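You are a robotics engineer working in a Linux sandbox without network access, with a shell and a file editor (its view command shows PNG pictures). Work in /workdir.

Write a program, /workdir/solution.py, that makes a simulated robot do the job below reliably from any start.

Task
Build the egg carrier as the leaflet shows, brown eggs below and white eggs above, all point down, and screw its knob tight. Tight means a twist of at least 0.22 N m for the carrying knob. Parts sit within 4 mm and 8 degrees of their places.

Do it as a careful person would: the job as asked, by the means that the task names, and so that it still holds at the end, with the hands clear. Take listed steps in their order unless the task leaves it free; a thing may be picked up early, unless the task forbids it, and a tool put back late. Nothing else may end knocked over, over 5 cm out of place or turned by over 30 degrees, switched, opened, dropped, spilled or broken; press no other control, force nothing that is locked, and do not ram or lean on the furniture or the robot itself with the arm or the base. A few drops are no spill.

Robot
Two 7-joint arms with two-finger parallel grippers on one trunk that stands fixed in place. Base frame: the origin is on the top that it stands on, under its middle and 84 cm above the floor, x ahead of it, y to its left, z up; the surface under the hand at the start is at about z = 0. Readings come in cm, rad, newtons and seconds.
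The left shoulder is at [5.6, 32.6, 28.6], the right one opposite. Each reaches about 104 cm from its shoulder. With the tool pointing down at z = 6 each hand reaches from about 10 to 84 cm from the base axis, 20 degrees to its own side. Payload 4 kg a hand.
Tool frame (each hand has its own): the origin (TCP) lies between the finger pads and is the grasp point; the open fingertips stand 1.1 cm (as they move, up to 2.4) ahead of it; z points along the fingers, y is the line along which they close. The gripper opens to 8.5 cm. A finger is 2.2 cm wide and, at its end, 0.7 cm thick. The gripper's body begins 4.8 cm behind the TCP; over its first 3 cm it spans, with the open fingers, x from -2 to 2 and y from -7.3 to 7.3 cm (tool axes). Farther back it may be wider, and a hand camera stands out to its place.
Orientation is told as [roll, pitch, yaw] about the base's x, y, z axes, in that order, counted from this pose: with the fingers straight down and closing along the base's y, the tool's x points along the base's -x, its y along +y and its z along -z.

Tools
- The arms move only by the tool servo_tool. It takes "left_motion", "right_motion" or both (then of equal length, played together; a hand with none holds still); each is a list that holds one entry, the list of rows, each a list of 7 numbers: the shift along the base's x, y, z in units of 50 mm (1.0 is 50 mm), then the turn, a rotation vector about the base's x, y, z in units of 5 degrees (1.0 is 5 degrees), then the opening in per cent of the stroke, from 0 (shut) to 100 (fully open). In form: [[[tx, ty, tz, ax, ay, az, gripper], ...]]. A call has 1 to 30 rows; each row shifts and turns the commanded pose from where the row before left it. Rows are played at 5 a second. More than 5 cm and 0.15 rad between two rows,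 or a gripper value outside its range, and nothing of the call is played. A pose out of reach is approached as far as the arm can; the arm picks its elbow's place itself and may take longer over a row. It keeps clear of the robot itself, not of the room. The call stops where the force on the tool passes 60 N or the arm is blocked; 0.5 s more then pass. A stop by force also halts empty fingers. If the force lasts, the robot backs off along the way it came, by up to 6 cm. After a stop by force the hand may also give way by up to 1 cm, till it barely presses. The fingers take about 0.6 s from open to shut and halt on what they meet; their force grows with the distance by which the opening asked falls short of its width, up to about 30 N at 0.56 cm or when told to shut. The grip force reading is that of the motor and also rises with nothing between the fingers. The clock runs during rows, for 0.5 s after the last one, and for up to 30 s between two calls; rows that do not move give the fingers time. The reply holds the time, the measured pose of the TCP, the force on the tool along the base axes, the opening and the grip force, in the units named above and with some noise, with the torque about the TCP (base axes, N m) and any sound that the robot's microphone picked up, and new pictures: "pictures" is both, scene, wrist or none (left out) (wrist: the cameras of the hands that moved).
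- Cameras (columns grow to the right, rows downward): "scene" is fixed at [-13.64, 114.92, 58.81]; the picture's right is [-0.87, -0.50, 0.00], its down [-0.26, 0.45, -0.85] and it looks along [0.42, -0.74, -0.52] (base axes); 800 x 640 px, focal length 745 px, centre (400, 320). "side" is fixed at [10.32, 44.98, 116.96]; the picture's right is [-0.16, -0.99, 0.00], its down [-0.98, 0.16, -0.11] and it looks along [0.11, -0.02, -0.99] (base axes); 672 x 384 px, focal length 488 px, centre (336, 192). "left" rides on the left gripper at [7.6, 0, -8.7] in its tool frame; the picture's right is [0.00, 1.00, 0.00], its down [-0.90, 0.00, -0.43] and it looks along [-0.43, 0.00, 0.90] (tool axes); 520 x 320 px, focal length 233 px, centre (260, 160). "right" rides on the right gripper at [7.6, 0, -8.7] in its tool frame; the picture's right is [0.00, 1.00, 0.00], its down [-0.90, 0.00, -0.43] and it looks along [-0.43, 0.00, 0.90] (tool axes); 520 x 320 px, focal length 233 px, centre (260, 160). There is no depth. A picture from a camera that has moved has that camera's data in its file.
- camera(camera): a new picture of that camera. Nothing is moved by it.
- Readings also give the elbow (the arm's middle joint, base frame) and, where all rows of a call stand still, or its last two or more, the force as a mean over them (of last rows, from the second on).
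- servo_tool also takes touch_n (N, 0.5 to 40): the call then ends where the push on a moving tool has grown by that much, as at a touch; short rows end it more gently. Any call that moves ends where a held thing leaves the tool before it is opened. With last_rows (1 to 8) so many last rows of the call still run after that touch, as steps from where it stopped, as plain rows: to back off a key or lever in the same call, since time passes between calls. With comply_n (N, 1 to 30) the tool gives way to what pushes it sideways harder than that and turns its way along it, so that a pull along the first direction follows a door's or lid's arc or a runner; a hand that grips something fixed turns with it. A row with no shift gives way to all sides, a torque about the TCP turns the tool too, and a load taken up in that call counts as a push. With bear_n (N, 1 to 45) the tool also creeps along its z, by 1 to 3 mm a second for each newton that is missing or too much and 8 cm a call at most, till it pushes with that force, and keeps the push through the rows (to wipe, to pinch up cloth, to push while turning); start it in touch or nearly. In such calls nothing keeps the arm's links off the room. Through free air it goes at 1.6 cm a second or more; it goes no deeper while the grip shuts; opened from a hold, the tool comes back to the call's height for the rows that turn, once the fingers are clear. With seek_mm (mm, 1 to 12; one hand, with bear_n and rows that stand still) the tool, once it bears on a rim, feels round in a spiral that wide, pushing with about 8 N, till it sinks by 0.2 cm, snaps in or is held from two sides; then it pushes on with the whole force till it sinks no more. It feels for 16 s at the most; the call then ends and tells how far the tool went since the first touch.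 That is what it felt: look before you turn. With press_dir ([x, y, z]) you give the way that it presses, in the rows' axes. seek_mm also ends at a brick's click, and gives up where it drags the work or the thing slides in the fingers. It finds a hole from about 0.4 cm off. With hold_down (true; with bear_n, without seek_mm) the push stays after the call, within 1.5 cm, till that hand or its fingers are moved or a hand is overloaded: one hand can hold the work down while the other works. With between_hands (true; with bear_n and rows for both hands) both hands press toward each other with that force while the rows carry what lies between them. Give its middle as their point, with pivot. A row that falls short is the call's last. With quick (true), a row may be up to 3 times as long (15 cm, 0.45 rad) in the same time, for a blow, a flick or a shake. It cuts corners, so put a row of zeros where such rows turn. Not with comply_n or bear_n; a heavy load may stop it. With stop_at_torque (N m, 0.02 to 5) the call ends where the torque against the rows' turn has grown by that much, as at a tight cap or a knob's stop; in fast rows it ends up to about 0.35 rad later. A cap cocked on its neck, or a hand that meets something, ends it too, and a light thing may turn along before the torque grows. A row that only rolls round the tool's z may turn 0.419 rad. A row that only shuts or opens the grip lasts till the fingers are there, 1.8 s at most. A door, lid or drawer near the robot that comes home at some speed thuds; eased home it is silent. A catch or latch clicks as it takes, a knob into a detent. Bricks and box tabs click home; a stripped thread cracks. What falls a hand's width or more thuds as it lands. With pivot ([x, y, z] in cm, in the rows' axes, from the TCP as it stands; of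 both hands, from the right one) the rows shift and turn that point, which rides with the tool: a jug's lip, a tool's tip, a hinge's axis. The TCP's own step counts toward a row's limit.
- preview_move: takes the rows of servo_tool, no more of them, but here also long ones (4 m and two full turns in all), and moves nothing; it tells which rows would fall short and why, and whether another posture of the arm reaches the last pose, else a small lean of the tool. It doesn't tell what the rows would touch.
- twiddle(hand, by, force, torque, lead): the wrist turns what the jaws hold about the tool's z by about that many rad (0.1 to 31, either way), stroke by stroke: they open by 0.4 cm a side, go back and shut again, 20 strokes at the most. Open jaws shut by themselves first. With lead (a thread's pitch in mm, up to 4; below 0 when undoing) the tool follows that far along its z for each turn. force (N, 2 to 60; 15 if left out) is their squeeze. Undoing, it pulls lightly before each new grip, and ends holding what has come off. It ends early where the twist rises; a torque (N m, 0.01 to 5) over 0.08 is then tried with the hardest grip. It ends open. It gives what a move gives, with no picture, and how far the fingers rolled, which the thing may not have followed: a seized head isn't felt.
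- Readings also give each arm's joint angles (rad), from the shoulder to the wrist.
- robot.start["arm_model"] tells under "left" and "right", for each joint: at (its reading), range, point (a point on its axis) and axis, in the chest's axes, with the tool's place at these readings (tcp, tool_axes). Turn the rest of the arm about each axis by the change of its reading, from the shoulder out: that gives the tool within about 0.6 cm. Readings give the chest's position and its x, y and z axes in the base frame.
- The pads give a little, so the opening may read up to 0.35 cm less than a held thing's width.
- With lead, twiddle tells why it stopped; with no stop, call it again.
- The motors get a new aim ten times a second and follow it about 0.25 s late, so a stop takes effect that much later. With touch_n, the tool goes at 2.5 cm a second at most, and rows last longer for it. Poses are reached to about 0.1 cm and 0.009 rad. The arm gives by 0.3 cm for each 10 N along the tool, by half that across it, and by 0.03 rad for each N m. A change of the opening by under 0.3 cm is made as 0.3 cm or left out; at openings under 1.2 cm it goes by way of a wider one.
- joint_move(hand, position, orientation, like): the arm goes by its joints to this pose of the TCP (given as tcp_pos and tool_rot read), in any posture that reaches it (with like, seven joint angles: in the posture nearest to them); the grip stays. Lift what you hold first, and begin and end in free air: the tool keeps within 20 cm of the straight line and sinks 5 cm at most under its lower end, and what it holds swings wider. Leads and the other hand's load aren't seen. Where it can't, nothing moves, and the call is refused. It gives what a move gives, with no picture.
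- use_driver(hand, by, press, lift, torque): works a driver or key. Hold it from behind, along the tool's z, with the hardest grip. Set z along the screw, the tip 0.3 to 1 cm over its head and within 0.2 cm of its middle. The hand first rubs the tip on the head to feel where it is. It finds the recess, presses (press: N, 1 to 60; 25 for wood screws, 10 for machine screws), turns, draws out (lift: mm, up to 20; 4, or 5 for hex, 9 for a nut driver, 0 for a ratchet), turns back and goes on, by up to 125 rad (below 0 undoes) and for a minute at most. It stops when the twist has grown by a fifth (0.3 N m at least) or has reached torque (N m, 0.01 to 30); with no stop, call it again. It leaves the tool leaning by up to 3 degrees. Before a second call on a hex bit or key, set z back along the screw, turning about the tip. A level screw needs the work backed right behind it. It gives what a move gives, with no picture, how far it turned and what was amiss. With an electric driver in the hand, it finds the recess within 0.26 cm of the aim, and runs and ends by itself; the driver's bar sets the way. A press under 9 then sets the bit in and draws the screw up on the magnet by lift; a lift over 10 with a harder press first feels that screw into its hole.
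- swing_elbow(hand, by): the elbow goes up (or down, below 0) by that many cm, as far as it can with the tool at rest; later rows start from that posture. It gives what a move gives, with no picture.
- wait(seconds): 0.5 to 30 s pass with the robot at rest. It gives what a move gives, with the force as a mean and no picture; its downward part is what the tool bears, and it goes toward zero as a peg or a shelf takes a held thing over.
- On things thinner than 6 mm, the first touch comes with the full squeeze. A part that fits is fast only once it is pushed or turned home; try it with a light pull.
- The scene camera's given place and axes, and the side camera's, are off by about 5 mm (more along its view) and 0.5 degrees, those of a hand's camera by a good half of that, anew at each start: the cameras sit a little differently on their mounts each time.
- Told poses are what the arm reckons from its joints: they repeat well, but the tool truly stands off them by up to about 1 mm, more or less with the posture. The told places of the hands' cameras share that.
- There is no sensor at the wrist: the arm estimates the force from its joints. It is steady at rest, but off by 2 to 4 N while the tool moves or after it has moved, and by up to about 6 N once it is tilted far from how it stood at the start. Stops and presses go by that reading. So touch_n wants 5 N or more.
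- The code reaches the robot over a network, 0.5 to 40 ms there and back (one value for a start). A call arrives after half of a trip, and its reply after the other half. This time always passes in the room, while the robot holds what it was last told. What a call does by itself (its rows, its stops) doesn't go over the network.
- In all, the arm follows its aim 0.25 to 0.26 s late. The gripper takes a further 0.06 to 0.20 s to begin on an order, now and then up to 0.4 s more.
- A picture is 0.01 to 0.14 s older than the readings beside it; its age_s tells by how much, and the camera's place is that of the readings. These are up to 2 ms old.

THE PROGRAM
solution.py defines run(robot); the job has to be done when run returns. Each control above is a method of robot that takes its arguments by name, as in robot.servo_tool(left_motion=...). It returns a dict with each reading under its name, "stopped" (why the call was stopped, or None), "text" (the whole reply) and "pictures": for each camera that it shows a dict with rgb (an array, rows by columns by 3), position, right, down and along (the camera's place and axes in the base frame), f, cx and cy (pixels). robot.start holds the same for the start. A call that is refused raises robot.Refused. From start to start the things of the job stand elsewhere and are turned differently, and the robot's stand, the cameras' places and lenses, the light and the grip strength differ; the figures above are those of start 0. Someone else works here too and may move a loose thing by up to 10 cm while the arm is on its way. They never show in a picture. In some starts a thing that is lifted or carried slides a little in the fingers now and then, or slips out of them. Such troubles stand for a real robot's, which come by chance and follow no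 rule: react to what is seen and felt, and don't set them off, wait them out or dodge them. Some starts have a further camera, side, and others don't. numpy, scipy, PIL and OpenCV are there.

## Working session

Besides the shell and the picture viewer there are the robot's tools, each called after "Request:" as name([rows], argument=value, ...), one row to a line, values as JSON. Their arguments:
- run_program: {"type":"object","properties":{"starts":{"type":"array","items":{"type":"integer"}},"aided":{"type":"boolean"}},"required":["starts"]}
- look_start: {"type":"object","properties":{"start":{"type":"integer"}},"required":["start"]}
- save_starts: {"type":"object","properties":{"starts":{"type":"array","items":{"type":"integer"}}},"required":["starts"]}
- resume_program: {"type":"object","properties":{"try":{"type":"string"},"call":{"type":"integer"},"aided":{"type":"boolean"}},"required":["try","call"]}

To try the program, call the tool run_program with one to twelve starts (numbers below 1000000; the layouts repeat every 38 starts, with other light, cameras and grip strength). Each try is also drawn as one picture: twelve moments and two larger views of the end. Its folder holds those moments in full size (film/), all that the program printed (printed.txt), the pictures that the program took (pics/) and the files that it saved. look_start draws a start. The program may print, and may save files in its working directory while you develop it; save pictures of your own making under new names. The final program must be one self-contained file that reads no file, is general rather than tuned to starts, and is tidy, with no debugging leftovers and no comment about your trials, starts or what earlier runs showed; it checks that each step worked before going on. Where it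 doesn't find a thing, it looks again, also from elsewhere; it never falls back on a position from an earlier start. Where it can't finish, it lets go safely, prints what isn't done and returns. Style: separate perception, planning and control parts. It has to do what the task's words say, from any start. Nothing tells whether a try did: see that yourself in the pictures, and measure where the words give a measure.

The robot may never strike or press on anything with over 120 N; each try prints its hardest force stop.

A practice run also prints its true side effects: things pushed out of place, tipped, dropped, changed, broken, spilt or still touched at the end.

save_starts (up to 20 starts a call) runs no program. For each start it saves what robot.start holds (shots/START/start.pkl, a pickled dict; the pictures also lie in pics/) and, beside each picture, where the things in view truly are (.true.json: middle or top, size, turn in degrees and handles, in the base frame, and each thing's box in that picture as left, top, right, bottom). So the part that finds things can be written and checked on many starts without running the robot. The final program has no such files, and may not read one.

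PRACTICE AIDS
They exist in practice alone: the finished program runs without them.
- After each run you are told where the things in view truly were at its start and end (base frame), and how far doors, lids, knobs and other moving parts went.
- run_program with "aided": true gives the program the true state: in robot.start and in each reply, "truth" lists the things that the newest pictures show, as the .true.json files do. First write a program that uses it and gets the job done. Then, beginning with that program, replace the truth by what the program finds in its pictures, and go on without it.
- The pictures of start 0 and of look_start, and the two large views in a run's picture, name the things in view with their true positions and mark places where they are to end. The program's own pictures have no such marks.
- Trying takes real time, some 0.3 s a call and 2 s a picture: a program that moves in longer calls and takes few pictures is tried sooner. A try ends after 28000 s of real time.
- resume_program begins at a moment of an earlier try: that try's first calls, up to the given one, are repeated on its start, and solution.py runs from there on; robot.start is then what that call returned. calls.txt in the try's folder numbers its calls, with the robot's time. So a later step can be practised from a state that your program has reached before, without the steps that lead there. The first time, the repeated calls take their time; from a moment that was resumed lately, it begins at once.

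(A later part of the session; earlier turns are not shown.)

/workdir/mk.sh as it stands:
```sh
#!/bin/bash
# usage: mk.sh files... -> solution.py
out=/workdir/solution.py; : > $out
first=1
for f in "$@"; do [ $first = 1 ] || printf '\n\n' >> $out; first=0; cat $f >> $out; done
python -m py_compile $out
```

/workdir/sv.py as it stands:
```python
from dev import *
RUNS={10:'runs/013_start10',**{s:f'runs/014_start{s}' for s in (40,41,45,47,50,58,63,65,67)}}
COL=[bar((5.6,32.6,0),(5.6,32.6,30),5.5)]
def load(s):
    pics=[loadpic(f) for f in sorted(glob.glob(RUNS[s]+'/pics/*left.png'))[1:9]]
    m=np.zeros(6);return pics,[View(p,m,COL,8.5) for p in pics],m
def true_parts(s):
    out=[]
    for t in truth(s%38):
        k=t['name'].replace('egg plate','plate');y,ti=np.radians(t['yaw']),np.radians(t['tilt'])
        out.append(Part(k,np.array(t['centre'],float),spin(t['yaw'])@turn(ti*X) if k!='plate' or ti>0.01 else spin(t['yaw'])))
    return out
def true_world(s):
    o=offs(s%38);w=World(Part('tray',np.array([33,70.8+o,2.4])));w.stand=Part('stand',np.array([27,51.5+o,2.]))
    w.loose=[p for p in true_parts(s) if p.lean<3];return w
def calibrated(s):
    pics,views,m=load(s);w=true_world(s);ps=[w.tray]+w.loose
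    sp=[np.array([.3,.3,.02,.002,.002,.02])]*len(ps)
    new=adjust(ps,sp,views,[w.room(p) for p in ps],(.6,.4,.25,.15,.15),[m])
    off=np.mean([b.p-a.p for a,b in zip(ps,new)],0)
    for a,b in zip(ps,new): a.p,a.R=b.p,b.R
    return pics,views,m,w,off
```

```bash
cd /workdir; cat src/h_hand.py src/d3_track.py
```

```text
# =============================================================================
# Control: picking up and putting down
# =============================================================================

KNOB_TORQUE, KNOB_LEAD = 0.3, 1.25      # N m, and mm a turn
POST_SHOULDER = 1.8                     # the post widens this far under its top


class Handler:
    """Picks parts up and puts them down.  stroke is the grasp to which the hand has come down, if any."""

    def __init__(self, rig, scout):
        self.rig, self.scout, self.arm = rig, scout, rig.arm
        self.stroke = None

    def withdraw(self):
        """Goes straight up to where the hand came down from; an empty hand opens first."""
        arm, grasp = self.arm, self.stroke
        if grasp:
            if arm.held is None and arm.asked < grasp.opening - 0.3:
                arm.fingers(grasp.opening)
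            for _ in range(3):
                if arm.line(arm.aim[0] * (1, 1, 0) + (grasp.p[2] + grasp.rise) * UP, step=1.5):
                    break
            self.stroke = None

    def pick(self, part, grasps):
        """Takes a loose part by one of the grasps.  Tells whether the arm got to one."""
        rig, arm, world = self.rig, self.arm, self.rig.world
        number = rig.travel(grasp.q for grasp in grasps)
        if number is None:
            return False
        view = rig.snap()
        seen = locate(part, view, rig.room(part), world)
        if self.scout.drop_stale([other for other in world.loose if other is not part and length(other.p - part.p) < 11], [view]):
            raise Lost(part.p)
        world.forget(part)
        if seen is None:
            raise Lost(part.p)
        self.stroke = grasp = grasps[number].following(part, seen)
        arm.asked = grasp.opening
        arm.line(grasp.p + (grasp.rise - 1) * UP, grasp.R)
        if arm.lower(grasp.rise - 1, 2.5, step=0.35) > 0.2:
            raise Lost(part.p)
        part = locate(seen, rig.snap(), rig.room(), world)
        if part is None or length(part.p - seen.p) > 0.35 or not arm.grip(part, grasp.width):
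            log('  MISSED', arm.width)  # DEV
            raise Lost(seen.p)
        log('  gripped', arm.width, 'tool lean', angle(arm.R[:, 2], -UP), 'q', arm.q)  # DEV
        arm.held, rig.views = squeezed(part.seen_from(arm.p, arm.R), not part.is_egg), []
        self.withdraw()
        return True

    def put(self, target):
        """Sets the held part down in the target pose, or screws it there.  Tells whether it let go of it there."""
        world = self.rig.world
        self.stroke = grasp = self._hover(target)
        if grasp is None:
            return False
        self.arm.line(grasp.p + (grasp.rise - 0.7) * UP, grasp.R, step=0.7)
        if target.kind == "knob" and world.on_post(target):
            done = self._screw(grasp)
        else:
            done = self._thread(grasp, target) if world.on_post(target) else self._set_down(grasp, target)
        if done:
            self.arm.release(grasp.opening)
            self.rig.views = []
        self.withdraw()
        return done

    def put_anywhere(self):
        """Sets the held part down on a free spot, however it lies in the fingers.  Returns the spot."""
        rig, arm = self.rig, self.arm
        spot = rig.planner(arm.held).free_spot()
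        heading, tilt = grid(np.arange(0, 360, 30), (-40, -20, 0, 20, 40))
        R = tool_axes(heading, tilt)
        depth = -(carried(arm.body(), 0 * R[:, 0], R)[..., 2] - arm.body()[:, 3]).min(1)
        p = spot - (R @ arm.held.p) * (1, 1, 0) + (LOW_LAYER + 1.5 + depth[:, None]) * UP
        costs = depth + R[:, 2] @ arm.held.p + angle(R @ arm.held.axis, UP) / 30
        rig.travel(good_postures(rig.space(arm), arm.q, p, R, costs, arm.body()))
        lowest = (carried(arm.body(), arm.p[None], arm.R[None])[0, :, 2] - arm.body()[:, 3]).min()
        drop = lowest - rig.world.floor(arm.p)
        self.stroke = Grasp(arm.p - drop * UP, arm.R, arm.q, drop, arm.width, arm.width + 1.5)
        arm.lower(drop + 1.0, 2.5)
        arm.release(self.stroke.opening)
        self.withdraw()
        return arm.p

    def _see_held(self, view):
        """Notes how the held part lies in the fingers.  Tells whether the picture shows that."""
        arm = self.arm
        held = in_hand(arm.held, arm.p, arm.R, view, self.rig.world.room())
        arm.held = held or arm.held
        return held is not None

    def _hover(self, target):
        """Brings the held part over the target.  Returns the grasp that sets it there, or None."""
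        rig, arm, world = self.rig, self.arm, self.rig.world
        for _ in range(4):
            grasps = list(rig.planner(target).reach(target, Grips.of(arm.held, arm.width), True).grasps())
            number = rig.travel(grasp.q for grasp in grasps)
            if number is None:
                log('  no grasp at target', len(grasps))  # DEV
                return None
            planned, view = grasps[number], rig.snap()
            goal = arm.held.moved(planned.p, planned.R)
            if not self._see_held(view):
                return None
            if world.over_plate(target):
                tier = world.tier()
                world.turn_round_post(tier + [target, goal], turn_on_post(tier, [view], [rig.room(part) for part in tier]))
            elif world.on_post(target):
                stand = fit(world.stand, np.array([0.03, 0.03, 1e-3, 1e-4, 1e-4, 1e-4]), [view], rig.room(world.stand), NEAR_REACHES)
                log('  post seen', stand.p - world.stand.p)  # DEV
            grasp = planned.following(arm.held.moved(planned.p, planned.R), goal, with_holes=bool(target.shape.hole_ring))
            if grasp.near(planned):
                break
        log('  hover tool lean', angle(grasp.R[:, 2], -UP), 'q', arm.q)  # DEV
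        return grasp

    def _set_down(self, grasp, target):
        """Lowers the part into a hole or onto the mat.  An egg turns its plate to the leaflet's direction."""
        arm, world = self.arm, self.rig.world
        if arm.lower(arm.aim[0][2] - grasp.p[2], 1.3, step=0.2, touch=6) > 0.35:
            return False
        if world.over_plate(target):
            self._turn_round_post(world.tier() + [target], -world.tier()[0].hole_turn)
        return True

    def _turn_round_post(self, parts, degrees):
        """Turns the hand, and these parts with it, round the post, as far as the arm has room for that."""
        rig, arm = self.rig, self.arm
        space = Space(arm.chain, rig.world.solids(rig.world.built + [rig.world.stand]) + rig.fixtures(arm))
        (p, R), post, q, poses = arm.aim, rig.world.stand.p, arm.q[None], []
        steps = round(abs(degrees) / 1.5)
        for Q in spin(np.arange(1, steps + 1) * degrees / max(steps, 1)) if steps else ():
            pose = post + Q @ (p - post), Q @ R
            q, gap, slack = space.follow(q, [pose])
            if min(gap[0], space.hand_gap(pose[0][None], pose[1][None], hand_body(arm.width))[0]) < 0.4 or slack[0] < 0.03:
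                break
            poses.append(pose)
        if poses:
            arm.play(poses, touch_n=8)
            log('  turned', degrees, 'got', np.degrees(turn_between(R, arm.aim[1])[2]))  # DEV
            rig.world.turn_round_post(parts, np.degrees(turn_between(R, arm.aim[1])[2]))

    def _enter(self, height):
        """Lowers the held part onto the post till the tool is at that height, feeling for the hole where it sticks."""
        arm = self.arm
        for _ in range(3):
            if arm.p[2] < height + 0.1 or arm.lower(arm.aim[0][2] - height, 4.0, touch=6) < 0.1:
                return True
            arm.seek()
        return arm.p[2] < height + 0.1

    def _thread(self, grasp, target):
        """Slides the part down the post onto the stack, its holes in the leaflet's direction."""
        arm, seat = self.arm, grasp.p[2]
        if not self._enter(seat + grasp.rise - OVER_POST - POST_SHOULDER - 0.5):
            return False
        if arm.p[2] > seat + 0.8:
            arm.line(arm.aim[0] * (1, 1, 0) + (seat + 0.6) * UP, step=0.8, comply_n=3)
        if self._see_held(self.rig.snap()):
            part = arm.held.moved(arm.p, arm.R)
            seat = arm.p[2] - np.clip(part.p[2] - target.p[2], -0.3, 2.0)
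            if target.shape.hole_ring:
                self._turn_round_post([], -part.hole_turn)
        left = arm.lower(arm.aim[0][2] - seat + 0.25, 2.0, step=0.15, touch=6)
        log('  seated', left - 0.25, 'tool off plan', arm.p - grasp.p)  # DEV
        return left < 0.8

    def _screw(self, grasp):
        """Sets the knob on the post's thread and turns it till it is tight."""
        arm, rim = self.arm, grasp.p[2] + grasp.rise - OVER_POST
        if not self._enter(rim - 0.45):
            return False
        arm.lower(arm.aim[0][2] - grasp.p[2], 2.0, step=0.15, touch=6)
        log('  knob on', arm.p - grasp.p)  # DEV
        for _ in range(6):
            arm.twiddle(12.5, KNOB_TORQUE, KNOB_LEAD)
            log('  twiddled', arm.p - grasp.p)  # DEV
            as_built(self.rig.world.next_on_post("knob"), [self.rig.snap()], self.rig.room())  # DEV
            if arm.stopped:
                break
        return True
# =============================================================================
# Perception: keeping track of known parts
# =============================================================================

TRACKING_REACHES = (0.5, 0.3, 0.15, 0.1)
THERE, GONE = 0.42, 0.2     # the presence above which a part counts as seen, and under which as missing


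def presence(part, views, room, blur=0.5):
    """From 0 to 1: how much of the outline that should be in sight is there.  One half if little should."""
    agreed, count = sum(tally(view, part.kind, view.trace(part, room), blur) for view in views).sum(-1)
    return (agreed + 2) / (count + 4)


def locate(part, view, room, world):
    """The part as a single picture shows it next to its known pose, or None if it isn't there."""
    start, spread = settled(part, world, 3) or (part, FREE_SPREAD)
    seen = fit(start, np.minimum(spread, (0.4, 0.4, 0.04, 0.03, 0.03, 0.15)), [view], room, TRACKING_REACHES)
    log('  locate', tell(seen), 'moved', seen.p - part.p, 'presence', presence(seen, [view], room))  # DEV
    return seen if presence(seen, [view], room) > THERE else None


def squeezed(held, square):
    """A part, given in the tool frame, after the fingers have centred it and, if so, set it square."""
    if square:
        across = unit(held.axis * (1, 0, 1))
        held = Part(held.kind, held.p, held.R @ upright_to(across @ held.R))
    return held.shifted(-held.p[1] * Y)


def in_hand(held, p, R, view, room):
    """How the picture shows a held part to lie in the fingers of a tool at p, R; None if it doesn't."""
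    part, closing = held.moved(p, R), R @ Y
    along = unit(part.axis - (part.axis @ closing) * closing + 1e-3 * R[:, 2])
    frame = np.stack([np.cross(closing, along), closing, along], 1)
    spread = np.array([0.3, 0.04, 0.3, 0.1 if part.is_egg else 0.02, 0.15, 0.1 if part.is_egg else 0.3])

    def fitted(start, reaches):
        return adjust([start], [spread], [view], [room], reaches, frame=frame)[0]

    seen = fitted(part, NEAR_REACHES)
    if misfit(seen, [view], room) > 0.35:
        pads = p + R @ (0, 0, 1.2)
        starts = [part.turned(turn(np.radians(swing) * closing), pads) for swing in (0, -15, 15, -35, 35)]
        seen = min([seen] + [fitted(start, FAR_REACHES) for start in starts],
                   key=lambda pose: misfit(pose, [view], room) + 0.002 * angle(pose.axis, part.axis))
    log('  in hand', tell(seen), 'slid', (seen.p - part.p) @ R, np.degrees(turn_between(part.R, seen.R) @ frame), 'presence', presence(seen, [view], room), 'misfit', misfit(seen, [view], room))  # DEV
    return seen.seen_from(p, R) if presence(seen, [view], room) > THERE else None


def turn_on_post(parts, views, rooms):
    """By how many degrees the first part, with the others on it, has turned round the post."""
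    spread = np.array([0.04, 0.04, 0.05, 0.04, 0.04, 0.25])
    fits = [adjust([part.turned(spin(start), parts[0].p) for part in parts], [spread], views, rooms, FAR_REACHES)
            for start in (0, -18, 18)]
    misfits = [np.mean([misfit(part, views, room) for part, room in zip(poses, rooms)]) for poses in fits]
    best = fits[np.argmin(misfits + np.array([0, 0.03, 0.03]))][0]
    log('  on post', tell(best), 'misfits', np.array(misfits))  # DEV
    return (best.hole_turn - parts[0].hole_turn + 30) % 60 - 30


def as_built(goal, views, room):
    """The part as the views show it in or near its place in the carrier, or None if it isn't there."""
    spread = np.array([0.25, 0.25, 0.3, 0.2, 0.2, 0.2] if goal.is_egg else [0.05, 0.05, 0.3, 0.04, 0.04, 0.2])
    seen = fit(goal, spread, views, room, TRACKING_REACHES)
    log('  built', tell(seen), 'off', seen.p - goal.p, 'presence', presence(seen, views, room), len(views))  # DEV
    return seen if presence(seen, views, room) > THERE else None
```

```bash
cd /workdir; cat src/d1_outline.py src/d2_find.py
```

```text
# =============================================================================
# Perception: outlines in pictures
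# =============================================================================

COLOURS = {     # ranges of hue (degrees), saturation and brightness
    "brown egg": ((8, 29), (0.27, 0.72), (0.08, 1.0)),
    "white egg": ((0, 360), (0.0, 0.33), (0.18, 1.0)),
    "short spacer": ((0, 360), (0.0, 0.3), (0.14, 1.0)),
    "long spacer": ((0, 360), (0.0, 0.3), (0.14, 1.0)),
    "plate": ((200, 240), (0.35, 1.0), (0.05, 1.0)),
    "lid": ((40, 68), (0.45, 1.0), (0.12, 1.0)),
    "knob": ((0, 360), (0.0, 0.45), (0.0, 0.42)),
    "stand": ((0, 360), (0.0, 0.5), (0.0, 1.0)),
    "tray": ((28.5, 40), (0.55, 1.0), (0.12, 1.0)),
}


def turned_outline(eyes, profile, step, centre=(0.0, 0.0)):
    """The edges that a turned profile shows to each of the eyes (n, 3).  Yields points (n, m, 3),
    the outward normals of their planes of sight, and which of them show."""
    profile, origin = np.array(profile, float), np.array([*centre, 0.0])
    runs = np.diff(profile, axis=0)
    faces = unit(np.stack([runs[:, 1], -runs[:, 0]], 1))
    for k, (r, z) in enumerate(profile[1:-1]):
        out = circle(1.0, n=int(np.clip(2 * np.pi * r / step, 10, 22 / step)))
        points = origin + r * out + z * UP
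        sight = eyes[:, None] - points
        before, after = (face[0] * out + face[1] * UP for face in faces[k:k + 2])
        first, second = (sight * before).sum(-1) > 0, (sight * after).sum(-1) > 0
        convex = runs[k, 0] * runs[k + 1, 1] > runs[k, 1] * runs[k + 1, 0]
        if r <= BORE and faces[k:k + 2, 0].min() < 0:
            shown = second if faces[k, 0] < 0 else first
        elif length(runs[k:k + 2]).min() > 0.45:
            shown = (first | second) & convex
        else:
            shown = (first != second) & convex
        normals = unit(np.cross(np.cross(UP, out), sight))
        normals *= np.where((normals * (before + after)).sum(-1, keepdims=True) < 0, -1, 1)
        yield np.broadcast_to(points, sight.shape), normals, shown
    for (r, low), (wider, rise) in zip(profile, runs):
        if wider == 0 and rise > 1.0:
            toward = (eyes - origin) * (1, 1, 0)
            cos = np.minimum(r / np.maximum(length(toward), 1e-9), 1.0)[:, None]
            heights = np.linspace(low, low + rise, 3 + int(rise / step))[1:-1, None] * UP
            for side in (-1, 1):
                out = cos * unit(toward) + side * np.sqrt(1 - cos ** 2) * np.cross(UP, unit(toward))
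                points = origin + r * out[:, None] + heights
                steep = length(toward) > r + 0.15 * np.abs(eyes[:, 2])
                yield points, np.broadcast_to(out[:, None], points.shape), np.tile(steep[:, None], len(heights))


def egg_outline(eyes, profile, step):
    r, z = np.array(profile).T
    rise = unit(np.stack([np.gradient(z), -np.gradient(r)], 1))[:, 1]
    toward = unit(eyes)[:, None]
    across = unit(np.cross(toward, (0.01, 0.02, 1.0)))
    cos, sin, _ = circle(1.0, n=round(16 / step)).T[..., None]
    ring, reach = cos * across + sin * np.cross(toward, across), 2.4
    for _ in range(2):
        lean = np.minimum(reach / length(eyes)[:, None, None], 0.9)
        normals = np.sqrt(1 - lean ** 2) * ring + lean * toward
        points = unit(normals * (1, 1, 0)) * np.interp(normals[..., 2:], rise, r) + np.interp(normals[..., 2:], rise, z) * UP
        reach = (points * normals).sum(-1, keepdims=True)
    return points, normals, np.ones(points.shape[:2], bool)


def tray_outline(eyes, step):
    for out, along in ((X, Y), (-X, Y), (Y, X), (-Y, X)):
        half, facing = along @ TRAY_HALF, (eyes - out * TRAY_HALF) @ out > 0
        for edge, shown in ((out + UP, ~facing), (out - UP, facing)):
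            points = edge * TRAY_HALF + np.arange(step - half, half, 1.5 * step)[:, None] * along
            normals = unit(np.cross(along, eyes[:, None] - points))
            normals *= np.where(normals @ edge < 0, -1, 1)[..., None]
            yield np.broadcast_to(points, normals.shape), normals, np.tile(shown[:, None], len(points))


def outline(kind, eyes, step):
    """Outline points of a kind of part in its own frame, for each eye: as turned_outline, joined."""
    shape, model = SHAPES[kind], Part(kind, np.zeros(3))

    def joined(pieces, solids=()):
        points, normals, shown = (np.concatenate(column, 1) for column in zip(*pieces))
        for solid in solids:
            shown &= solid.chord(points, eyes[:, None]) < 0.3
        return points, normals, shown

    if model.is_egg:
        return egg_outline(eyes, shape.profile, step)
    if kind == "tray":
        return joined(tray_outline(eyes, step))
    body = joined(turned_outline(eyes, shape.profile, step), [] if model.is_spacer else model.solids())
    if not shape.hole_ring:
        return body
    r, (_, low, high) = shape.hole_radius, shape.drums[0]
    wall = (r + 1, high), (r, high), (r, low), (r + 1, low)
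    rims = [rim for hole in model.holes() for rim in turned_outline(eyes, wall, 1.4 * step, hole[:2])]
    return joined([body, joined(rims, model.solids()[1:])])


def white_balanced(rgb):
    """The picture from 0 to 1, with the colour cast of its greyish areas taken out."""
    sample = rgb[::4, ::4].reshape(-1, 3)
    bright = sample.max(1)
    grey = sample[(sample.min(1) > 0.68 * bright) & (bright > 45) & (bright < 240)]
    cast = np.median(grey / grey.mean(1, keepdims=True), 0) if len(grey) > 100 else 1.0
    return np.clip(rgb / (255 * cast), 0, 1).astype(np.float32)


@dataclass
class Trace:
    """Outline points in a picture: the points and the normals of their planes of sight in the base
    frame, their pixels, the outward directions in the picture, pixels per cm, and which show."""
    points: np.ndarray
    normals: np.ndarray
    pixels: np.ndarray
    across: np.ndarray
    scale: np.ndarray
    shown: np.ndarray

    def only(self, keep):
        return Trace(*(value[keep] for value in vars(self).values()))


class View:
    """A picture.  mount, which all pictures of a camera share, is the shift and turn by which the
    camera truly sits off its told place; cover are the solids of the robot that stood in sight."""

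    def __init__(self, picture, mount, cover=(), opening=None):
        self.told_eye = np.array(picture["position"], float)
        self.told_axes = np.stack([picture[name] for name in ("right", "down", "along")], 1)
        self.f, self.centre = picture["f"], np.array([picture["cx"], picture["cy"]]) - 0.5
        self.mount, self.cover = mount, Obstacles(cover)
        rgb = cv2.GaussianBlur(np.asarray(picture["rgb"], np.float32), (0, 0), 0.7)
        self.tones, self.hsv = np.log(rgb + 30), cv2.cvtColor(white_balanced(rgb), cv2.COLOR_RGB2HSV)
        self.depth = np.full(rgb.shape[:2], np.inf, np.float32)
        if opening is not None:
            self._mask_hand(opening)
        self.depth[:3] = self.depth[-3:] = self.depth[:, :3] = self.depth[:, -3:] = -np.inf
        self._colours, self._grains = {}, {}

    def _mask_hand(self, opening):
        self.depth[-22:] = 0.0
        balls = hand_in_sight(opening)
        local = (balls[:, :3] - CAMERA_AT) @ CAMERA_AXES - self.mount[:3]
        for (x, y, z), r in sorted(zip(local, balls[:, 3]), key=lambda ball: -ball[0][2]):
            u, v = self.centre + self.f * np.array([x, y]) / z
            cv2.circle(self.depth, (round(u), round(v)), round(self.f * r / z) + 3, float(z - r), -1)

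    @property
    def eye(self):
        return self.told_eye + self.told_axes @ self.mount[:3]

    @property
    def axes(self):
        return self.told_axes @ turn(self.mount[3:])

    def project(self, points):
        """Pixels and depths of the points, and which of them are in the picture and clear of the hand."""
        local = (points - self.eye) @ self.axes
        depth = np.maximum(local[..., 2], 1e-3)
        pixels = self.centre + self.f * local[..., :2] / depth[..., None]
        return pixels, depth, (depth > 2) & (depth < self.at(self.depth, pixels))

    def at(self, image, pixels):
        """The values of an image at the nearest pixels."""
        u, v = np.moveaxis(np.clip(pixels + 0.5, 0, np.array(image.shape[1::-1]) - 1).astype(int), -1, 0)
        return image[v, u]

    def sees(self, points, room):
        seen = self.project(points)[2]
        seen[seen] = ~(room.hide(points[seen], self.eye) | self.cover.hide(points[seen], self.eye))
        return seen

    def traces(self, kind, centres, R, step):
        """The outlines of a kind of part, turned by R, at each of the centres; near ones share theirs."""
        _, first, cell = np.unique(np.round(centres / 4) @ (1e6, 1e3, 1), return_index=True, return_inverse=True)
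        points, normals, shown = outline(kind, (self.eye - centres[first]) @ R, step)
        order = np.argsort(~shown, 1, kind="stable")[:, :shown.sum(1).max()]
        points, normals, shown = (a[np.arange(len(first))[:, None], order] for a in (points @ R.T, normals @ R.T, shown))
        flat = (normals @ self.axes)[..., :2]
        points = centres[:, None] + points[cell]
        pixels, depth, clear = self.project(points)
        scale = self.f / (depth * length(flat)[cell] + 1e-6)
        return Trace(points, normals[cell], pixels, unit(flat)[cell], scale, shown[cell] & clear)

    def trace(self, part, room, step=0.3):
        """The outline points of a part that nothing hides."""
        trace = self.traces(part.kind, part.p[None], part.R, step)
        trace = trace.only(trace.shown)
        return trace.only(self.sees(trace.points, room))

    def colour(self, kind):
        """Where the picture has the colour of this kind of part."""
        if kind not in self._colours:
            low, high = np.array(COLOURS[kind]).T
            self._colours[kind] = ((self.hsv >= low - 1e-4) & (self.hsv <= high + 1e-4)).all(-1)
        return self._colours[kind]

    def grain(self, blur):
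        """The edges within about so many pixels: their doubled direction (two layers) and their clarity."""
        blur = round(2 * blur) / 2
        if blur not in self._grains:
            gx, gy = (cv2.Sobel(self.tones, -1, dx, 1 - dx, scale=0.125) for dx in (1, 0))
            tensor = np.dstack([(gx * gx - gy * gy).sum(-1), (2 * gx * gy).sum(-1), (gx * gx + gy * gy).sum(-1)])
            gain = np.exp(-2 * self.tones.mean(-1))
            noise = 4 * np.percentile((tensor[..., 2] / gain)[::4, ::4], 35) * gain + 0.02 ** 2
            tensor, noise = (cv2.GaussianBlur(layer, (0, 0), blur) for layer in (tensor, noise))
            self._grains[blur] = (tensor / (tensor[..., 2] + noise)[..., None]).astype(np.float16)
        return self._grains[blur]

    def hints(self, kind, points, size):
        """At which of the points the picture has the kind's colour and edges that run in several
        directions, within the size."""
        pixels, depth, clear = self.project(points)
        blur = np.clip(round(0.6 * size * self.f / np.median(depth[clear] if clear.any() else depth)), 2, 16)
        coloured = cv2.GaussianBlur(self.colour(kind).astype(np.float32), (0, 0), 1.5 * blur)
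        grain = self.at(self.grain(blur), pixels).astype(float)
        return (self.at(coloured, pixels) > 0.22) & (grain[:, 2] - length(grain[:, :2]) > 0.3)

    def agreement(self, kind, trace, blur=0.5):
        """For each outline point, from 0 to 1: does an edge of the right run and colour lie there?"""
        x, y = np.moveaxis(trace.across, -1, 0)
        edge = (self.at(self.grain(blur), trace.pixels)[..., :2] * np.stack([x * x - y * y, 2 * x * y], -1)).sum(-1)
        inside = self.at(self.colour(kind), trace.pixels - (2.0 + blur) * trace.across)
        return np.clip(edge, 0, 1) * np.where(inside, 1.0, 0.25)

    def edges(self, kind, trace, reach):
        """How many pixels outward of each outline point the likeliest edge lies, and its weight."""
        offsets = np.arange(-2 * round(reach) - 3, 2 * round(reach) + 4) / 2
        pixels = (trace.pixels[:, None] + offsets[:, None] * trace.across[:, None]).astype(np.float32)
        tones = cv2.remap(self.tones, pixels[..., 0], pixels[..., 1], cv2.INTER_LINEAR, borderMode=cv2.BORDER_REPLICATE)
        slope = length(tones[:, 2:] - tones[:, :-2])
        before, peak, after, offsets = slope[:, :-2], slope[:, 1:-1], slope[:, 2:], offsets[2:-2]
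        inside = self.at(self.colour(kind), pixels[:, 2:-2] - 2.5 * trace.across[:, None])
        weight = ((peak >= before) & (peak > after)) * peak ** 2 / (peak ** 2 + 0.06 ** 2) * np.where(inside, 1.0, 0.2)
        best = np.arange(len(peak)), np.argmax(weight * np.sqrt(peak) * np.exp(-(1.4 * offsets / reach) ** 2), 1)
        fraction = 0.25 * (before - after)[best] / np.minimum((before - 2 * peak + after)[best], -1e-6)
        return offsets[best[1]] + np.clip(fraction, -0.25, 0.25), weight[best]


def adjust(parts, spreads, views, rooms, reaches, mounts=(), frame=np.eye(3)):
    """Moves the parts, and the given camera mounts, until the outlines lie on the pictures' edges.
    A part's spread tells how far it may be off: three shifts and three turns, along the frame's axes.
    Parts beyond the last spread ride on the first part.  Each round looks for edges within its
    reach (cm).  Returns the moved parts."""
    bodies = [k if k < len(spreads) else 0 for k in range(len(parts))]
    stiffness = np.concatenate([*spreads, *[MOUNT_SPREAD] * len(mounts)]) ** -2.0
    moved = np.zeros(len(stiffness))
    for reach in reaches:
        rows = [row for part, k, room in zip(parts, bodies, rooms) for view in views
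                for row in _edge_rows(part, parts[k].p, k, view, room, reach, mounts, len(moved))]
        if not rows:
            break
        J, miss, weight, slack = (np.concatenate(column) for column in zip(*rows))
        for k in range(2 * len(spreads)):
            J[:, 3 * k:3 * k + 3] = J[:, 3 * k:3 * k + 3] @ frame
        step = np.zeros(len(moved))
        for tolerance in (0.8, 0.5, 0.35, 0.3):
            trust = weight / (1 + ((miss - J @ step) / (tolerance * slack)) ** 2) ** 2 / (0.4 * slack) ** 2
            normal = J.T @ (J * trust[:, None]) + np.diag(stiffness)
            step = np.linalg.solve(normal, J.T @ (trust * miss) - stiffness * moved)
        moved += step
        changes = step.reshape(-1, 2, 3)
        parts = [part.turned(turn(frame @ changes[k, 1]), parts[k].p).shifted(frame @ changes[k, 0])
                 for part, k in zip(parts, bodies)]
        for mount, change in zip(mounts, changes[len(spreads):]):
            mount += change.ravel()
    return parts


def _edge_rows(part, pivot, index, view, room, reach, mounts, size):
    """What one view's edges say about one part: derivatives, misses, weights and reach, in pixels."""
    trace = view.trace(part, room)
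    if len(trace.points) > 4:
        slack = np.clip(reach * np.median(trace.scale), 1.5, 16)
        miss, weight = view.edges(part.kind, trace, slack)
        pull, J = trace.normals * trace.scale[:, None], np.zeros((len(miss), size))
        J[:, 6 * index:6 * index + 6] = np.hstack([pull, np.cross(trace.points - pivot, pull)])
        for k, mount in enumerate(mounts):
            if mount is view.mount:
                first = size - 6 * (len(mounts) - k)
                J[:, first:first + 6] = -np.hstack([pull @ view.axes, np.cross(trace.points - view.eye, pull) @ view.axes])
        yield J, miss, weight, np.full(len(miss), slack)


MOUNT_SPREAD = np.array([0.4, 0.4, 0.6, 0.008, 0.008, 0.008])


def tally(view, kind, trace, blur=0.5):
    """For six sides of an outline: the sum of its points' agreement, and their number."""
    side = np.argmax(trace.normals @ circle(1.0, n=6).T, -1)
    members = (side[..., None] == np.arange(6)) & trace.shown[..., None]
    return np.array([(view.agreement(kind, trace, blur)[..., None] * members).sum(-2), members.sum(-2)])


def all_round(tallies):
    """From 0 to 1: how well an outline is borne out on all of its sides.  Little of it in sight counts as poor."""
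    return np.exp(np.log((tallies[0] + 0.4) / (tallies[1] + 1.5)).mean(-1))


def support(part, views, room):
    return all_round(sum(tally(view, part.kind, view.trace(part, room)) for view in views))
# =============================================================================
# Perception: finding and measuring the parts
# =============================================================================

FREE_SPREAD = np.array([0.8, 0.8, 0.3, 0.3, 0.3, 0.3])
RESTING_SPREAD = np.array([0.6, 0.6, 0.02, 0.003, 0.003, 0.3])
FAR_REACHES, NEAR_REACHES = (0.9, 0.6, 0.4, 0.25, 0.15), (0.3, 0.15, 0.1)
SEARCH_GROUPS = (      # the kinds, largest first; the pitch of the search; the support that leaves no doubt
    (("plate", "lid"), 0.7, 0.5),
    (("brown egg", "white egg"), 0.5, 0.45),
    (("knob", "long spacer", "short spacer"), 0.4, 0.55),
)


def patch(middle, reach, pitch):
    """A level square of points."""
    x, y = grid(*[np.arange(-reach, reach + 1e-6, pitch)] * 2)
    return middle + np.stack([x, y, 0 * x], 1)


def resting_turns(kind):
    """The orientations in which a kind of part may rest, as finely as the search needs them."""
    if kind in ("tray", "stand"):
        return [np.eye(3)]
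    if SHAPES[kind].hole_ring:
        return list(spin(np.arange(0, 60, 12)))
    leans = {"knob": ((90, 10), (180, 1)), "long spacer": ((90, 16), (50, 12))}.get(kind, ((90, 12),))
    turns = [spin(360 * k / n) @ turn(np.radians(lean) * Y) for lean, n in leans for k in range(n)]
    return [np.eye(3)] + [R for R in turns if kind == "knob" or R[:, 2] @ (0.01, 1, 3) > 0]


def likely_places(kind, views, room, spots, tolerance):
    """Yields the parts, resting on the spots, whose outlines the views show best within the tolerance."""
    shape = SHAPES[kind]
    size = max(shape.radius, 0.75 * shape.half_height) if shape.radius < 3 else 0.6 * shape.radius
    middles = spots + (2.2 if kind in ("tray", "stand") else min(1.5, shape.half_height)) * UP
    seen = np.array([view.sees(middles, room) for view in views])
    hinted = kind == "tray" or np.array([view.hints(kind, middles, size) for view in views])
    keep = (seen & hinted).sum(0) >= np.maximum(0.45 * seen.sum(0), 1)
    spots, seen, turns = spots[keep], seen[:, keep], np.array(resting_turns(kind))
    centres = np.array([spots + Part(kind, UP, R).drop() * UP for R in turns])
    tallies = np.zeros((2, len(turns), len(spots), 6))
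    for view, rows in zip(views, seen):
        for k, R in enumerate(turns if rows.any() else ()):
            trace = view.traces(kind, centres[k, rows], R, 0.4 + 0.16 * shape.radius)
            tallies[:, k, rows] += tally(view, kind, trace, np.clip(tolerance * np.median(trace.scale), 1, 8))
    score = all_round(tallies)
    while score.size and score.max() > 0.28:
        k, best = np.unravel_index(np.argmax(score), score.shape)
        yield Part(kind, centres[k, best], turns[k])
        alike = (np.abs(turns[:, :, 2] @ turns[k, :, 2]) > 0.75) | (shape.radius > 2)
        score[np.ix_(alike, length(spots - spots[best]) < 0.7 * shape.radius + 0.5)] = 0


def fit(part, spread, views, room, reaches):
    return adjust([part], [spread], views, [room], reaches)[0]


def misfit(part, views, room):
    """From 0 to 1: how far the edges in the pictures lie off the part's outline."""
    traces = [(view, trace) for view in views for trace in [view.trace(part, room)] if len(trace.points)]
    if not traces:
        return 1.0
    miss, weight = np.hstack([view.edges(part.kind, trace, 2.5) for view, trace in traces])
    return 1 - np.mean(weight / (1 + (miss / 0.8) ** 2))


def settled(part, world, leeway=10):
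    """The part in the resting pose next to its own, and how far it may be off that; None if none is near."""
    axis = part.axis
    if part.is_egg:
        seats = world.holes() + EGG_SEAT * UP
        seat = seats[np.argmin(length(seats - part.p))]
        if length(seat - part.p) < 1.0:
            spread = np.array([0.15, 0.15, 0.05, 0.3, 0.3, 0.3])
            return (Part(part.kind, seat), spread * (1, 1, 1, 0.03, 0.03, 1)) if part.lean < 1.5 * leeway else (part, spread)
    if min(part.lean, 180 - part.lean) < leeway:
        axis = UP * np.sign(axis[2])
    elif not part.is_egg:
        if abs(part.lean - 90) > leeway:
            return None
        axis = unit(axis * (1, 1, 0))
    rested = Part(part.kind, part.p.copy(), upright_to(axis) @ upright_to(part.axis).T @ part.R)
    levels = [world.floor(part.p, reach) + rested.drop() for reach in (-0.5, 0, part.shape.radius)]
    rested.p[2] = min(levels, key=lambda level: abs(level - part.p[2]))
    if abs(rested.p[2] - part.p[2]) > 0.06 * leeway:
        return None
    rolls = part.is_egg and abs(axis[2]) < 1
    return rested, np.array([0.6, 0.6, 0.08, 0.2, 0.2, 0.2]) if rolls else RESTING_SPREAD


def measure(part, views, room, world, reaches=FAR_REACHES):
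    """The pose, near the given one, that fits the views best; a resting pose if it fits nearly as well as any."""
    free = fit(part, FREE_SPREAD, views, room, reaches)
    if part.is_egg and free.lean > 30:
        ends = free, Part(part.kind, free.p, free.R @ upright_to(-UP))
        free = part = min((fit(egg, FREE_SPREAD, views, room, reaches) for egg in ends), key=lambda egg: misfit(egg, views, room))
    rests = [fit(*rest, views, room, rounds) for start, rounds in ((part, reaches), (free, NEAR_REACHES))
             for rest in [settled(start, world)] if rest]
    return min([free] + rests, key=lambda pose: misfit(pose, views, room) + 0.06 * (pose is free))


def overlap(a, b):
    """How deep two parts reach into each other."""
    balls = np.vstack([a.balls(), [*a.p, 0.5]])
    return -Obstacles(b.solids()).clearance(balls[None, :, :3], balls[:, 3])[0]


def detect(group, views, world, area=None, lenience=0.0):
    """Looks for the group's missing parts in the views, on the spots of the area (a middle and a
    radius), and adds them to the world.  Returns the finds that remain in doubt, the likeliest first."""
    kinds, pitch, sure = group
    room, spots, doubts = world.room(), world.spots(pitch, area), []
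    spots = spots[room.clearance(spots[:, None] + 1.3 * UP, np.zeros(1)) > 0.5]

    def apart(part):
        return all(overlap(part, other) < 0.5 for other in world.parts() if other is not world.tray)

    for kind in kinds:
        places = spots.copy()
        if kind.endswith("egg"):
            places = np.vstack([spots[spots[:, 2] <= MAT_TOP], world.holes() + (EGG_SEAT - SHAPES[kind].half_height) * UP])
        elif SHAPES[kind].hole_ring:
            places[:, 2] = world.floor(spots, 3.0)
        guesses = filter(apart, likely_places(kind, views, room, places, 0.6 * pitch))
        for _ in range(world.missing(kind) + 6):
            guess = world.missing(kind) and next(guesses, None)
            if guess:
                part = measure(guess, views, world.room(), world)
                score = support(part, views, world.room())
                if score > sure + 0.1 and apart(part):
                    world.loose.append(part)
                else:
                    doubts.append((score, part))
    remaining = []
    for score, part in sorted(doubts, key=lambda doubt: -doubt[0]):
        if world.missing(part.kind) and apart(part) and score > 0.3:
            (world.loose if support(part, views, world.room()) > sure - lenience else remaining).append(part)
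    return [part for part in remaining if world.missing(part.kind) and apart(part)]


def best_place(kind, views, room, spots):
    """The tray or the stand on one of the spots, or None."""
    spread = RESTING_SPREAD * (3, 3, 1, 1, 1, 0.01)
    found = [fit(guess, spread, views, room, FAR_REACHES) for guess in islice(likely_places(kind, views, room, spots, 0.5), 3)]
    return max(found, key=lambda part: support(part, views, room), default=None)


def find_tray(view):
    """The egg tray, which is the largest orange thing in a picture of the counter, or None."""
    orange = cv2.morphologyEx(view.colour("tray").astype(np.uint8), cv2.MORPH_OPEN, np.ones((5, 5), np.uint8))
    if orange.sum() < 500:
        return None
    ray = view.axes @ [*(np.median(np.argwhere(orange), 0)[::-1] - view.centre) / view.f, 1]
    middle = view.eye + ray * (MAT_TOP + TRAY_HALF[2] - view.eye[2]) / ray[2]
    return best_place("tray", [view], Obstacles([]), patch(middle - TRAY_HALF[2] * UP, 11, 0.7))


def calibrate(world, views, reaches):
    """Fits the cameras' mounts and all parts at once, with the parts that rest on something kept on it."""
    parts = [part for part in world.parts() if part not in world.built]
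    fixed = RESTING_SPREAD * (1, 1, 1, 0.3, 0.3, 0.03)
    starts = [settled(part, world, 5) or (part, FREE_SPREAD) if part in world.loose else (part, fixed) for part in parts]
    mounts = list({id(view.mount): view.mount for view in views}.values())
    fitted = adjust(*zip(*starts), views, [world.room(part) for part in parts], reaches, mounts)
    for part, pose in zip(parts, fitted):
        part.take_pose(pose)
    world.kitchen = Kitchen(world.tray)
```

```bash
cd /workdir; grep -n "PLACE knob" runs/016_start3/log.txt | head -3; sed -n '/PLACE knob/,$p' runs/016_start3/log.txt | head -50 | cut -c1-520
```

```text
279:[456 p115 t923 c91] == PLACE knob [26.99 71.43 21.35]
289:[482 p121 t978 c97] == PLACE knob [26.99 71.43 21.35]
298:[503 p127 t1016 c104] == PLACE knob [26.99 71.43 21.35]
[456 p115 t923 c91] == PLACE knob [26.99 71.43 21.35]
[456 p115 t923 c96]   options [ 9.33 18.9  22.44   inf]
[456 p115 t923 c96]   take knob [46.59 18.19  3.18] lean 0.0 4 to knob [34.98 57.43  3.2 ] lean 0.0
[461 p116 t935 c96]   locate knob [46.56 18.25  3.2 ] lean 0.0 moved [-0.03  0.06  0.02] presence 0.75
[464 p117 t940 c96]   locate knob [46.57 18.22  3.19] lean 0.0 moved [ 0.01 -0.03 -0.01] presence 0.72
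[465 p117 t942 c96]   gripped 3.48 tool lean 22.52 q [-1.83 -1.23 -1.62  2.27 -1.68  1.1  -2.09]
[466 p117 t943 c96]     refused 2 [-1.77 -1.09 -1.46  2.21 -1.43  1.12 -2.21] [-1.67 -0.11 -1.11  2.27  0.35  0.74 -0.06] it found no way there; nothing moved
[470 p118 t956 c96]   in hand knob [34.97 57.45 10.26] lean 0.3 slid [-0.01  0.01  0.06] [-0.2   0.09  0.  ] presence 0.69 misfit 0.22
[470 p118 t956 c96]   hover tool lean 22.54 q [-1.03  0.54 -0.88  2.22  1.17  0.87  0.88]
[482 p121 t978 c97]   examined knob [34.98 57.32  3.17] lean 0.0 was [34.98 57.43  3.2 ] 0.05 presence 0.81 misfit 0.35
[482 p121 t978 c97] == PLACE knob [26.99 71.43 21.35]
[482 p121 t978 c102]   options [ 7.71 17.24 19.54 20.87]
[482 p121 t978 c102]   take knob [34.98 57.32  3.17] lean 0.0 4 to knob [34.98 57.43  3.2 ] lean 0.0
[484 p122 t984 c102]   locate knob [34.97 57.36  3.2 ] lean 0.0 moved [-0.01  0.04  0.03] presence 0.81
[487 p123 t990 c103]   locate knob [34.95 57.37  3.19] lean 0.0 moved [-0.02  0.02 -0.01] presence 0.8
[488 p123 t991 c103]   gripped 3.59 tool lean 7.51 q [-0.76  0.53 -0.    2.19 -0.2   0.31 -2.46]
[492 p124 t995 c103]   in hand knob [35.02 57.4  10.18] lean 0.2 slid [-0.04 -0.04  0.06] [ 0.03  0.11 -0.02] presence 0.77 misfit 0.19
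[492 p124 t995 c103]   hover tool lean 7.63 q [-0.72  0.36  0.04  2.12 -0.15  0.56 -2.52]
[503 p127 t1016 c104]   examined knob [34.96 57.32  3.18] lean 0.0 was [34.98 57.43  3.2 ] 0.01 presence 0.82 misfit 0.29
[503 p127 t1016 c104] == PLACE knob [26.99 71.43 21.35]
[503 p127 t1016 c109]   options [ 8.22 17.08 19.35 21.06]
[503 p127 t1016 c109]   take knob [34.96 57.32  3.18] lean 0.0 4 to knob [34.98 57.43  3.2 ] lean 0.0
[506 p128 t1025 c110]   locate knob [34.95 57.34  3.2 ] lean 0.0 moved [-0.01  0.02  0.02] presence 0.82
[509 p129 t1030 c110]   locate knob [34.94 57.33  3.18] lean 0.0 moved [-0.01 -0.01 -0.01] presence 0.79
[510 p129 t1032 c110]   gripped 3.59 tool lean 15.01 q [-1.06  0.67 -0.73  2.29  1.41  0.62  1.02]
[513 p130 t1034 c110]   in hand knob [35.   57.53 10.23] lean 0.1 slid [-0.1  -0.    0.13] [ 0.06 -0.07  0.  ] presence 0.73 misfit 0.21
[513 p130 t1034 c110]   hover tool lean 14.97 q [-1.23  0.51 -0.93  2.21  1.03  0.73  1.39]
[525 p133 t1057 c111]   examined knob [34.95 57.25  3.2 ] lean 0.0 was [34.98 57.43  3.2 ] 0.04 presence 0.8 misfit 0.32
[525 p133 t1057 c111] == PLACE knob [26.99 71.43 21.35]
[525 p133 t1057 c116]   options [ 7.77 17.31 19.6  20.82]
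[525 p133 t1057 c116]   take knob [34.95 57.25  3.2 ] lean 0.0 4 to knob [34.98 57.43  3.2 ] lean 0.0
[527 p134 t1064 c116]   locate knob [34.96 57.23  3.2 ] lean 0.0 moved [ 0.01 -0.02  0.  ] presence 0.83
[530 p135 t1069 c116]   locate knob [34.96 57.24  3.2 ] lean 0.0 moved [-0.    0.01  0.  ] presence 0.79
[531 p135 t1070 c116]   gripped 3.59 tool lean 7.39 q [-1.24  0.66 -0.64  2.12  0.62  0.47  0.42]
[535 p136 t1073 c117]   in hand knob [34.9  57.33 10.35] lean 1.6 slid [-0.05  0.07 -0.04] [-0.96 -1.47 -5.15] presence 0.82 misfit 0.2
[535 p136 t1073 c117]   hover tool lean 8.92 q [-1.38  0.54 -0.82  2.04  0.45  0.68  0.56]
[548 p139 t1100 c118]   examined knob [35.02 57.32  3.18] lean 0.0 was [34.98 57.43  3.2 ] 0.02 presence 0.8 misfit 0.32
[548 p139 t1100 c118] == PLACE knob [26.99 71.43 21.35]
[548 p139 t1100 c123]   options [ 7.76 17.31 19.6  20.83]
[548 p139 t1100 c123]   take knob [35.02 57.32  3.18] lean 0.0 4 to knob [34.98 57.43  3.2 ] lean 0.0
[550 p140 t1106 c123]   locate knob [35.02 57.32  3.2 ] lean 0.0 moved [0.01 0.   0.02] presence 0.82
[553 p141 t1111 c123]   locate knob [35.01 57.31  3.2 ] lean 0.0 moved [-0.02 -0.01  0.  ] presence 0.75
[554 p141 t1113 c123]   gripped 3.59 tool lean 7.39 q [-1.24  0.66 -0.65  2.11  0.62  0.48  0.41]
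[558 p142 t1116 c123]   in hand knob [34.96 57.33 10.34] lean 1.9 slid [-0.02  0.08 -0.05] [-1.23 -1.61 -4.98] presence 0.85 misfit 0.19
[558 p142 t1116 c123]   hover tool lean 9.07 q [-1.38  0.54 -0.82  2.04  0.45  0.69  0.56]
[571 p145 t1142 c124]   examined knob [35.03 57.34  3.19] lean 0.0 was [34.98 57.43  3.2 ] 0.03 presence 0.84 misfit 0.28
[571 p145 t1142 c124] == PLACE knob [26.99 71.43 21.35]
[571 p145 t1142 c130]   options [ 7.79 17.33 19.62 20.86]
[571 p145 t1142 c130]   take knob [35.03 57.34  3.19] lean 0.0 4 to knob [34.98 57.43  3.2 ] lean 0.0
[573 p146 t1150 c131]   locate knob [35.06 57.35  3.2 ] lean 0.0 moved [0.02 0.   0.01] presence 0.82
```

```bash
cd /workdir; cat st.py; cat rs.py; cat t13.py | head -40; sed -n '/PLACE knob/,$p' runs/016_start26/log.txt | head -20 | cut -c1-320
```

```text
from sv import *
def state(run,call):
    S=[json.loads(l) for l in open(glob.glob(f'runs/{run}*/states.txt')[0])]
    s=[s for s in S if s['call']<=call][-1]
    load=lambda key:[Part(k,np.array(p),np.array(R)) for k,p,R in s[key]]
    w=World(load('fixed')[0]);w.stand,w.loose,w.built=load('fixed')[1],load('loose'),load('built')
    ch={k:Chain(s['arm_model'][k],np.array(s['chest'])) for k in ('left','right')}
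    q={k:np.array(s['readings'][k+'_joint angles']) for k in ch}
    return w,ch['left'],q['left'],CAMERA_MAST+arm_solids(ch['right'],q['right']),np.array(s['mount'])
log=lambda *a:print(*a)
def picfile(run,n): return sorted(glob.glob(glob.glob(f'runs/{run}*')[0]+'/pics/*_left.png'))[n]
def snapinfo(run,n):
    f=glob.glob(f'runs/{run}*')[0]+'/snaps.txt'
    return [s for s in map(json.loads,open(f)) if s['n']==n][0] if os.path.exists(f) else None
def view(run,n,width=5.2):
    s=snapinfo(run,n);w,ch,q,fx,m=state(run,max(s['call'],first(run)) if s else 99)
    return View(loadpic(picfile(run,n)),m,fx+(arm_solids(ch,np.array(s['q']))[:-2] if s else column(ch)),s['width'] if s else width)
def first(run): return json.loads(open(glob.glob(f'runs/{run}*/states.txt')[0]).readline())['call']
def crop(run,n,v,parts,room,half=60,s=3):
    im=draw(v,loadpic(picfile(run,n))['rgb'],parts,room,s);u,y=(v.project(np.mean([p.p for p in parts],0)[None])[0][0]*s).astype(int)
    im=np.pad(im,((half*s,)*2,(half*s,)*2,(0,0)));return im[max(y,0):max(y,0)+2*half*s,max(u,0):max(u,0)+2*half*s]
"""rs.py RUN CALL: builds solution.py so that it resumes from the checkpoint of that call"""
import sys,json,subprocess,glob
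subprocess.run('./mk.sh src/*.py',shell=True)
S=[json.loads(l) for l in open(glob.glob(f'runs/{sys.argv[1]}*/states.txt')[0])]
s=[s for s in S if s['call']<=int(sys.argv[2])][-1]
t=open('solution.py').read().replace('RESUME = None  # DEV','RESUME = '+repr(s)+'  # DEV');open('solution.py','w').write(t);print('resume at call',s['call'],'built',len(s['built']))
from st import *
w,ch,q,fx,m=state('015',96)
part=[p for p in w.loose if p.kind=='plate'][1]
pl=Planner(w,ch,q,fx,part);g,t=pl.transfer(w.next_on_post('plate'))
sp=Space(ch,pl.solids)
for x in g: print(x.q,x.p,sp.arm_gap(x.q[None]))
r=pl.reach(part,square_grips('plate'),False)
t,s=np.nonzero(np.isfinite(r.costs).any(1));print(len(t),np.sort(sp.arm_gap(r.q[t,s]))[:10],np.sort([sp.arm_gap(x[None])[0] for x in r.q[t,s]])[:10])
Q=r.q[t,s];c,rad=ch.link_balls(ch.frames(Q)[2]);print(np.sort(sp.room.clearance(c,rad))[:5],len(sp.room.solids))
[394 p100 t771 c78] == PLACE knob [27.   61.56 21.38]
[394 p100 t771 c83]   options [inf]
[394 p100 t771 c83]   take knob [23.54 37.56  3.23] lean 0.0 0 to goal
```

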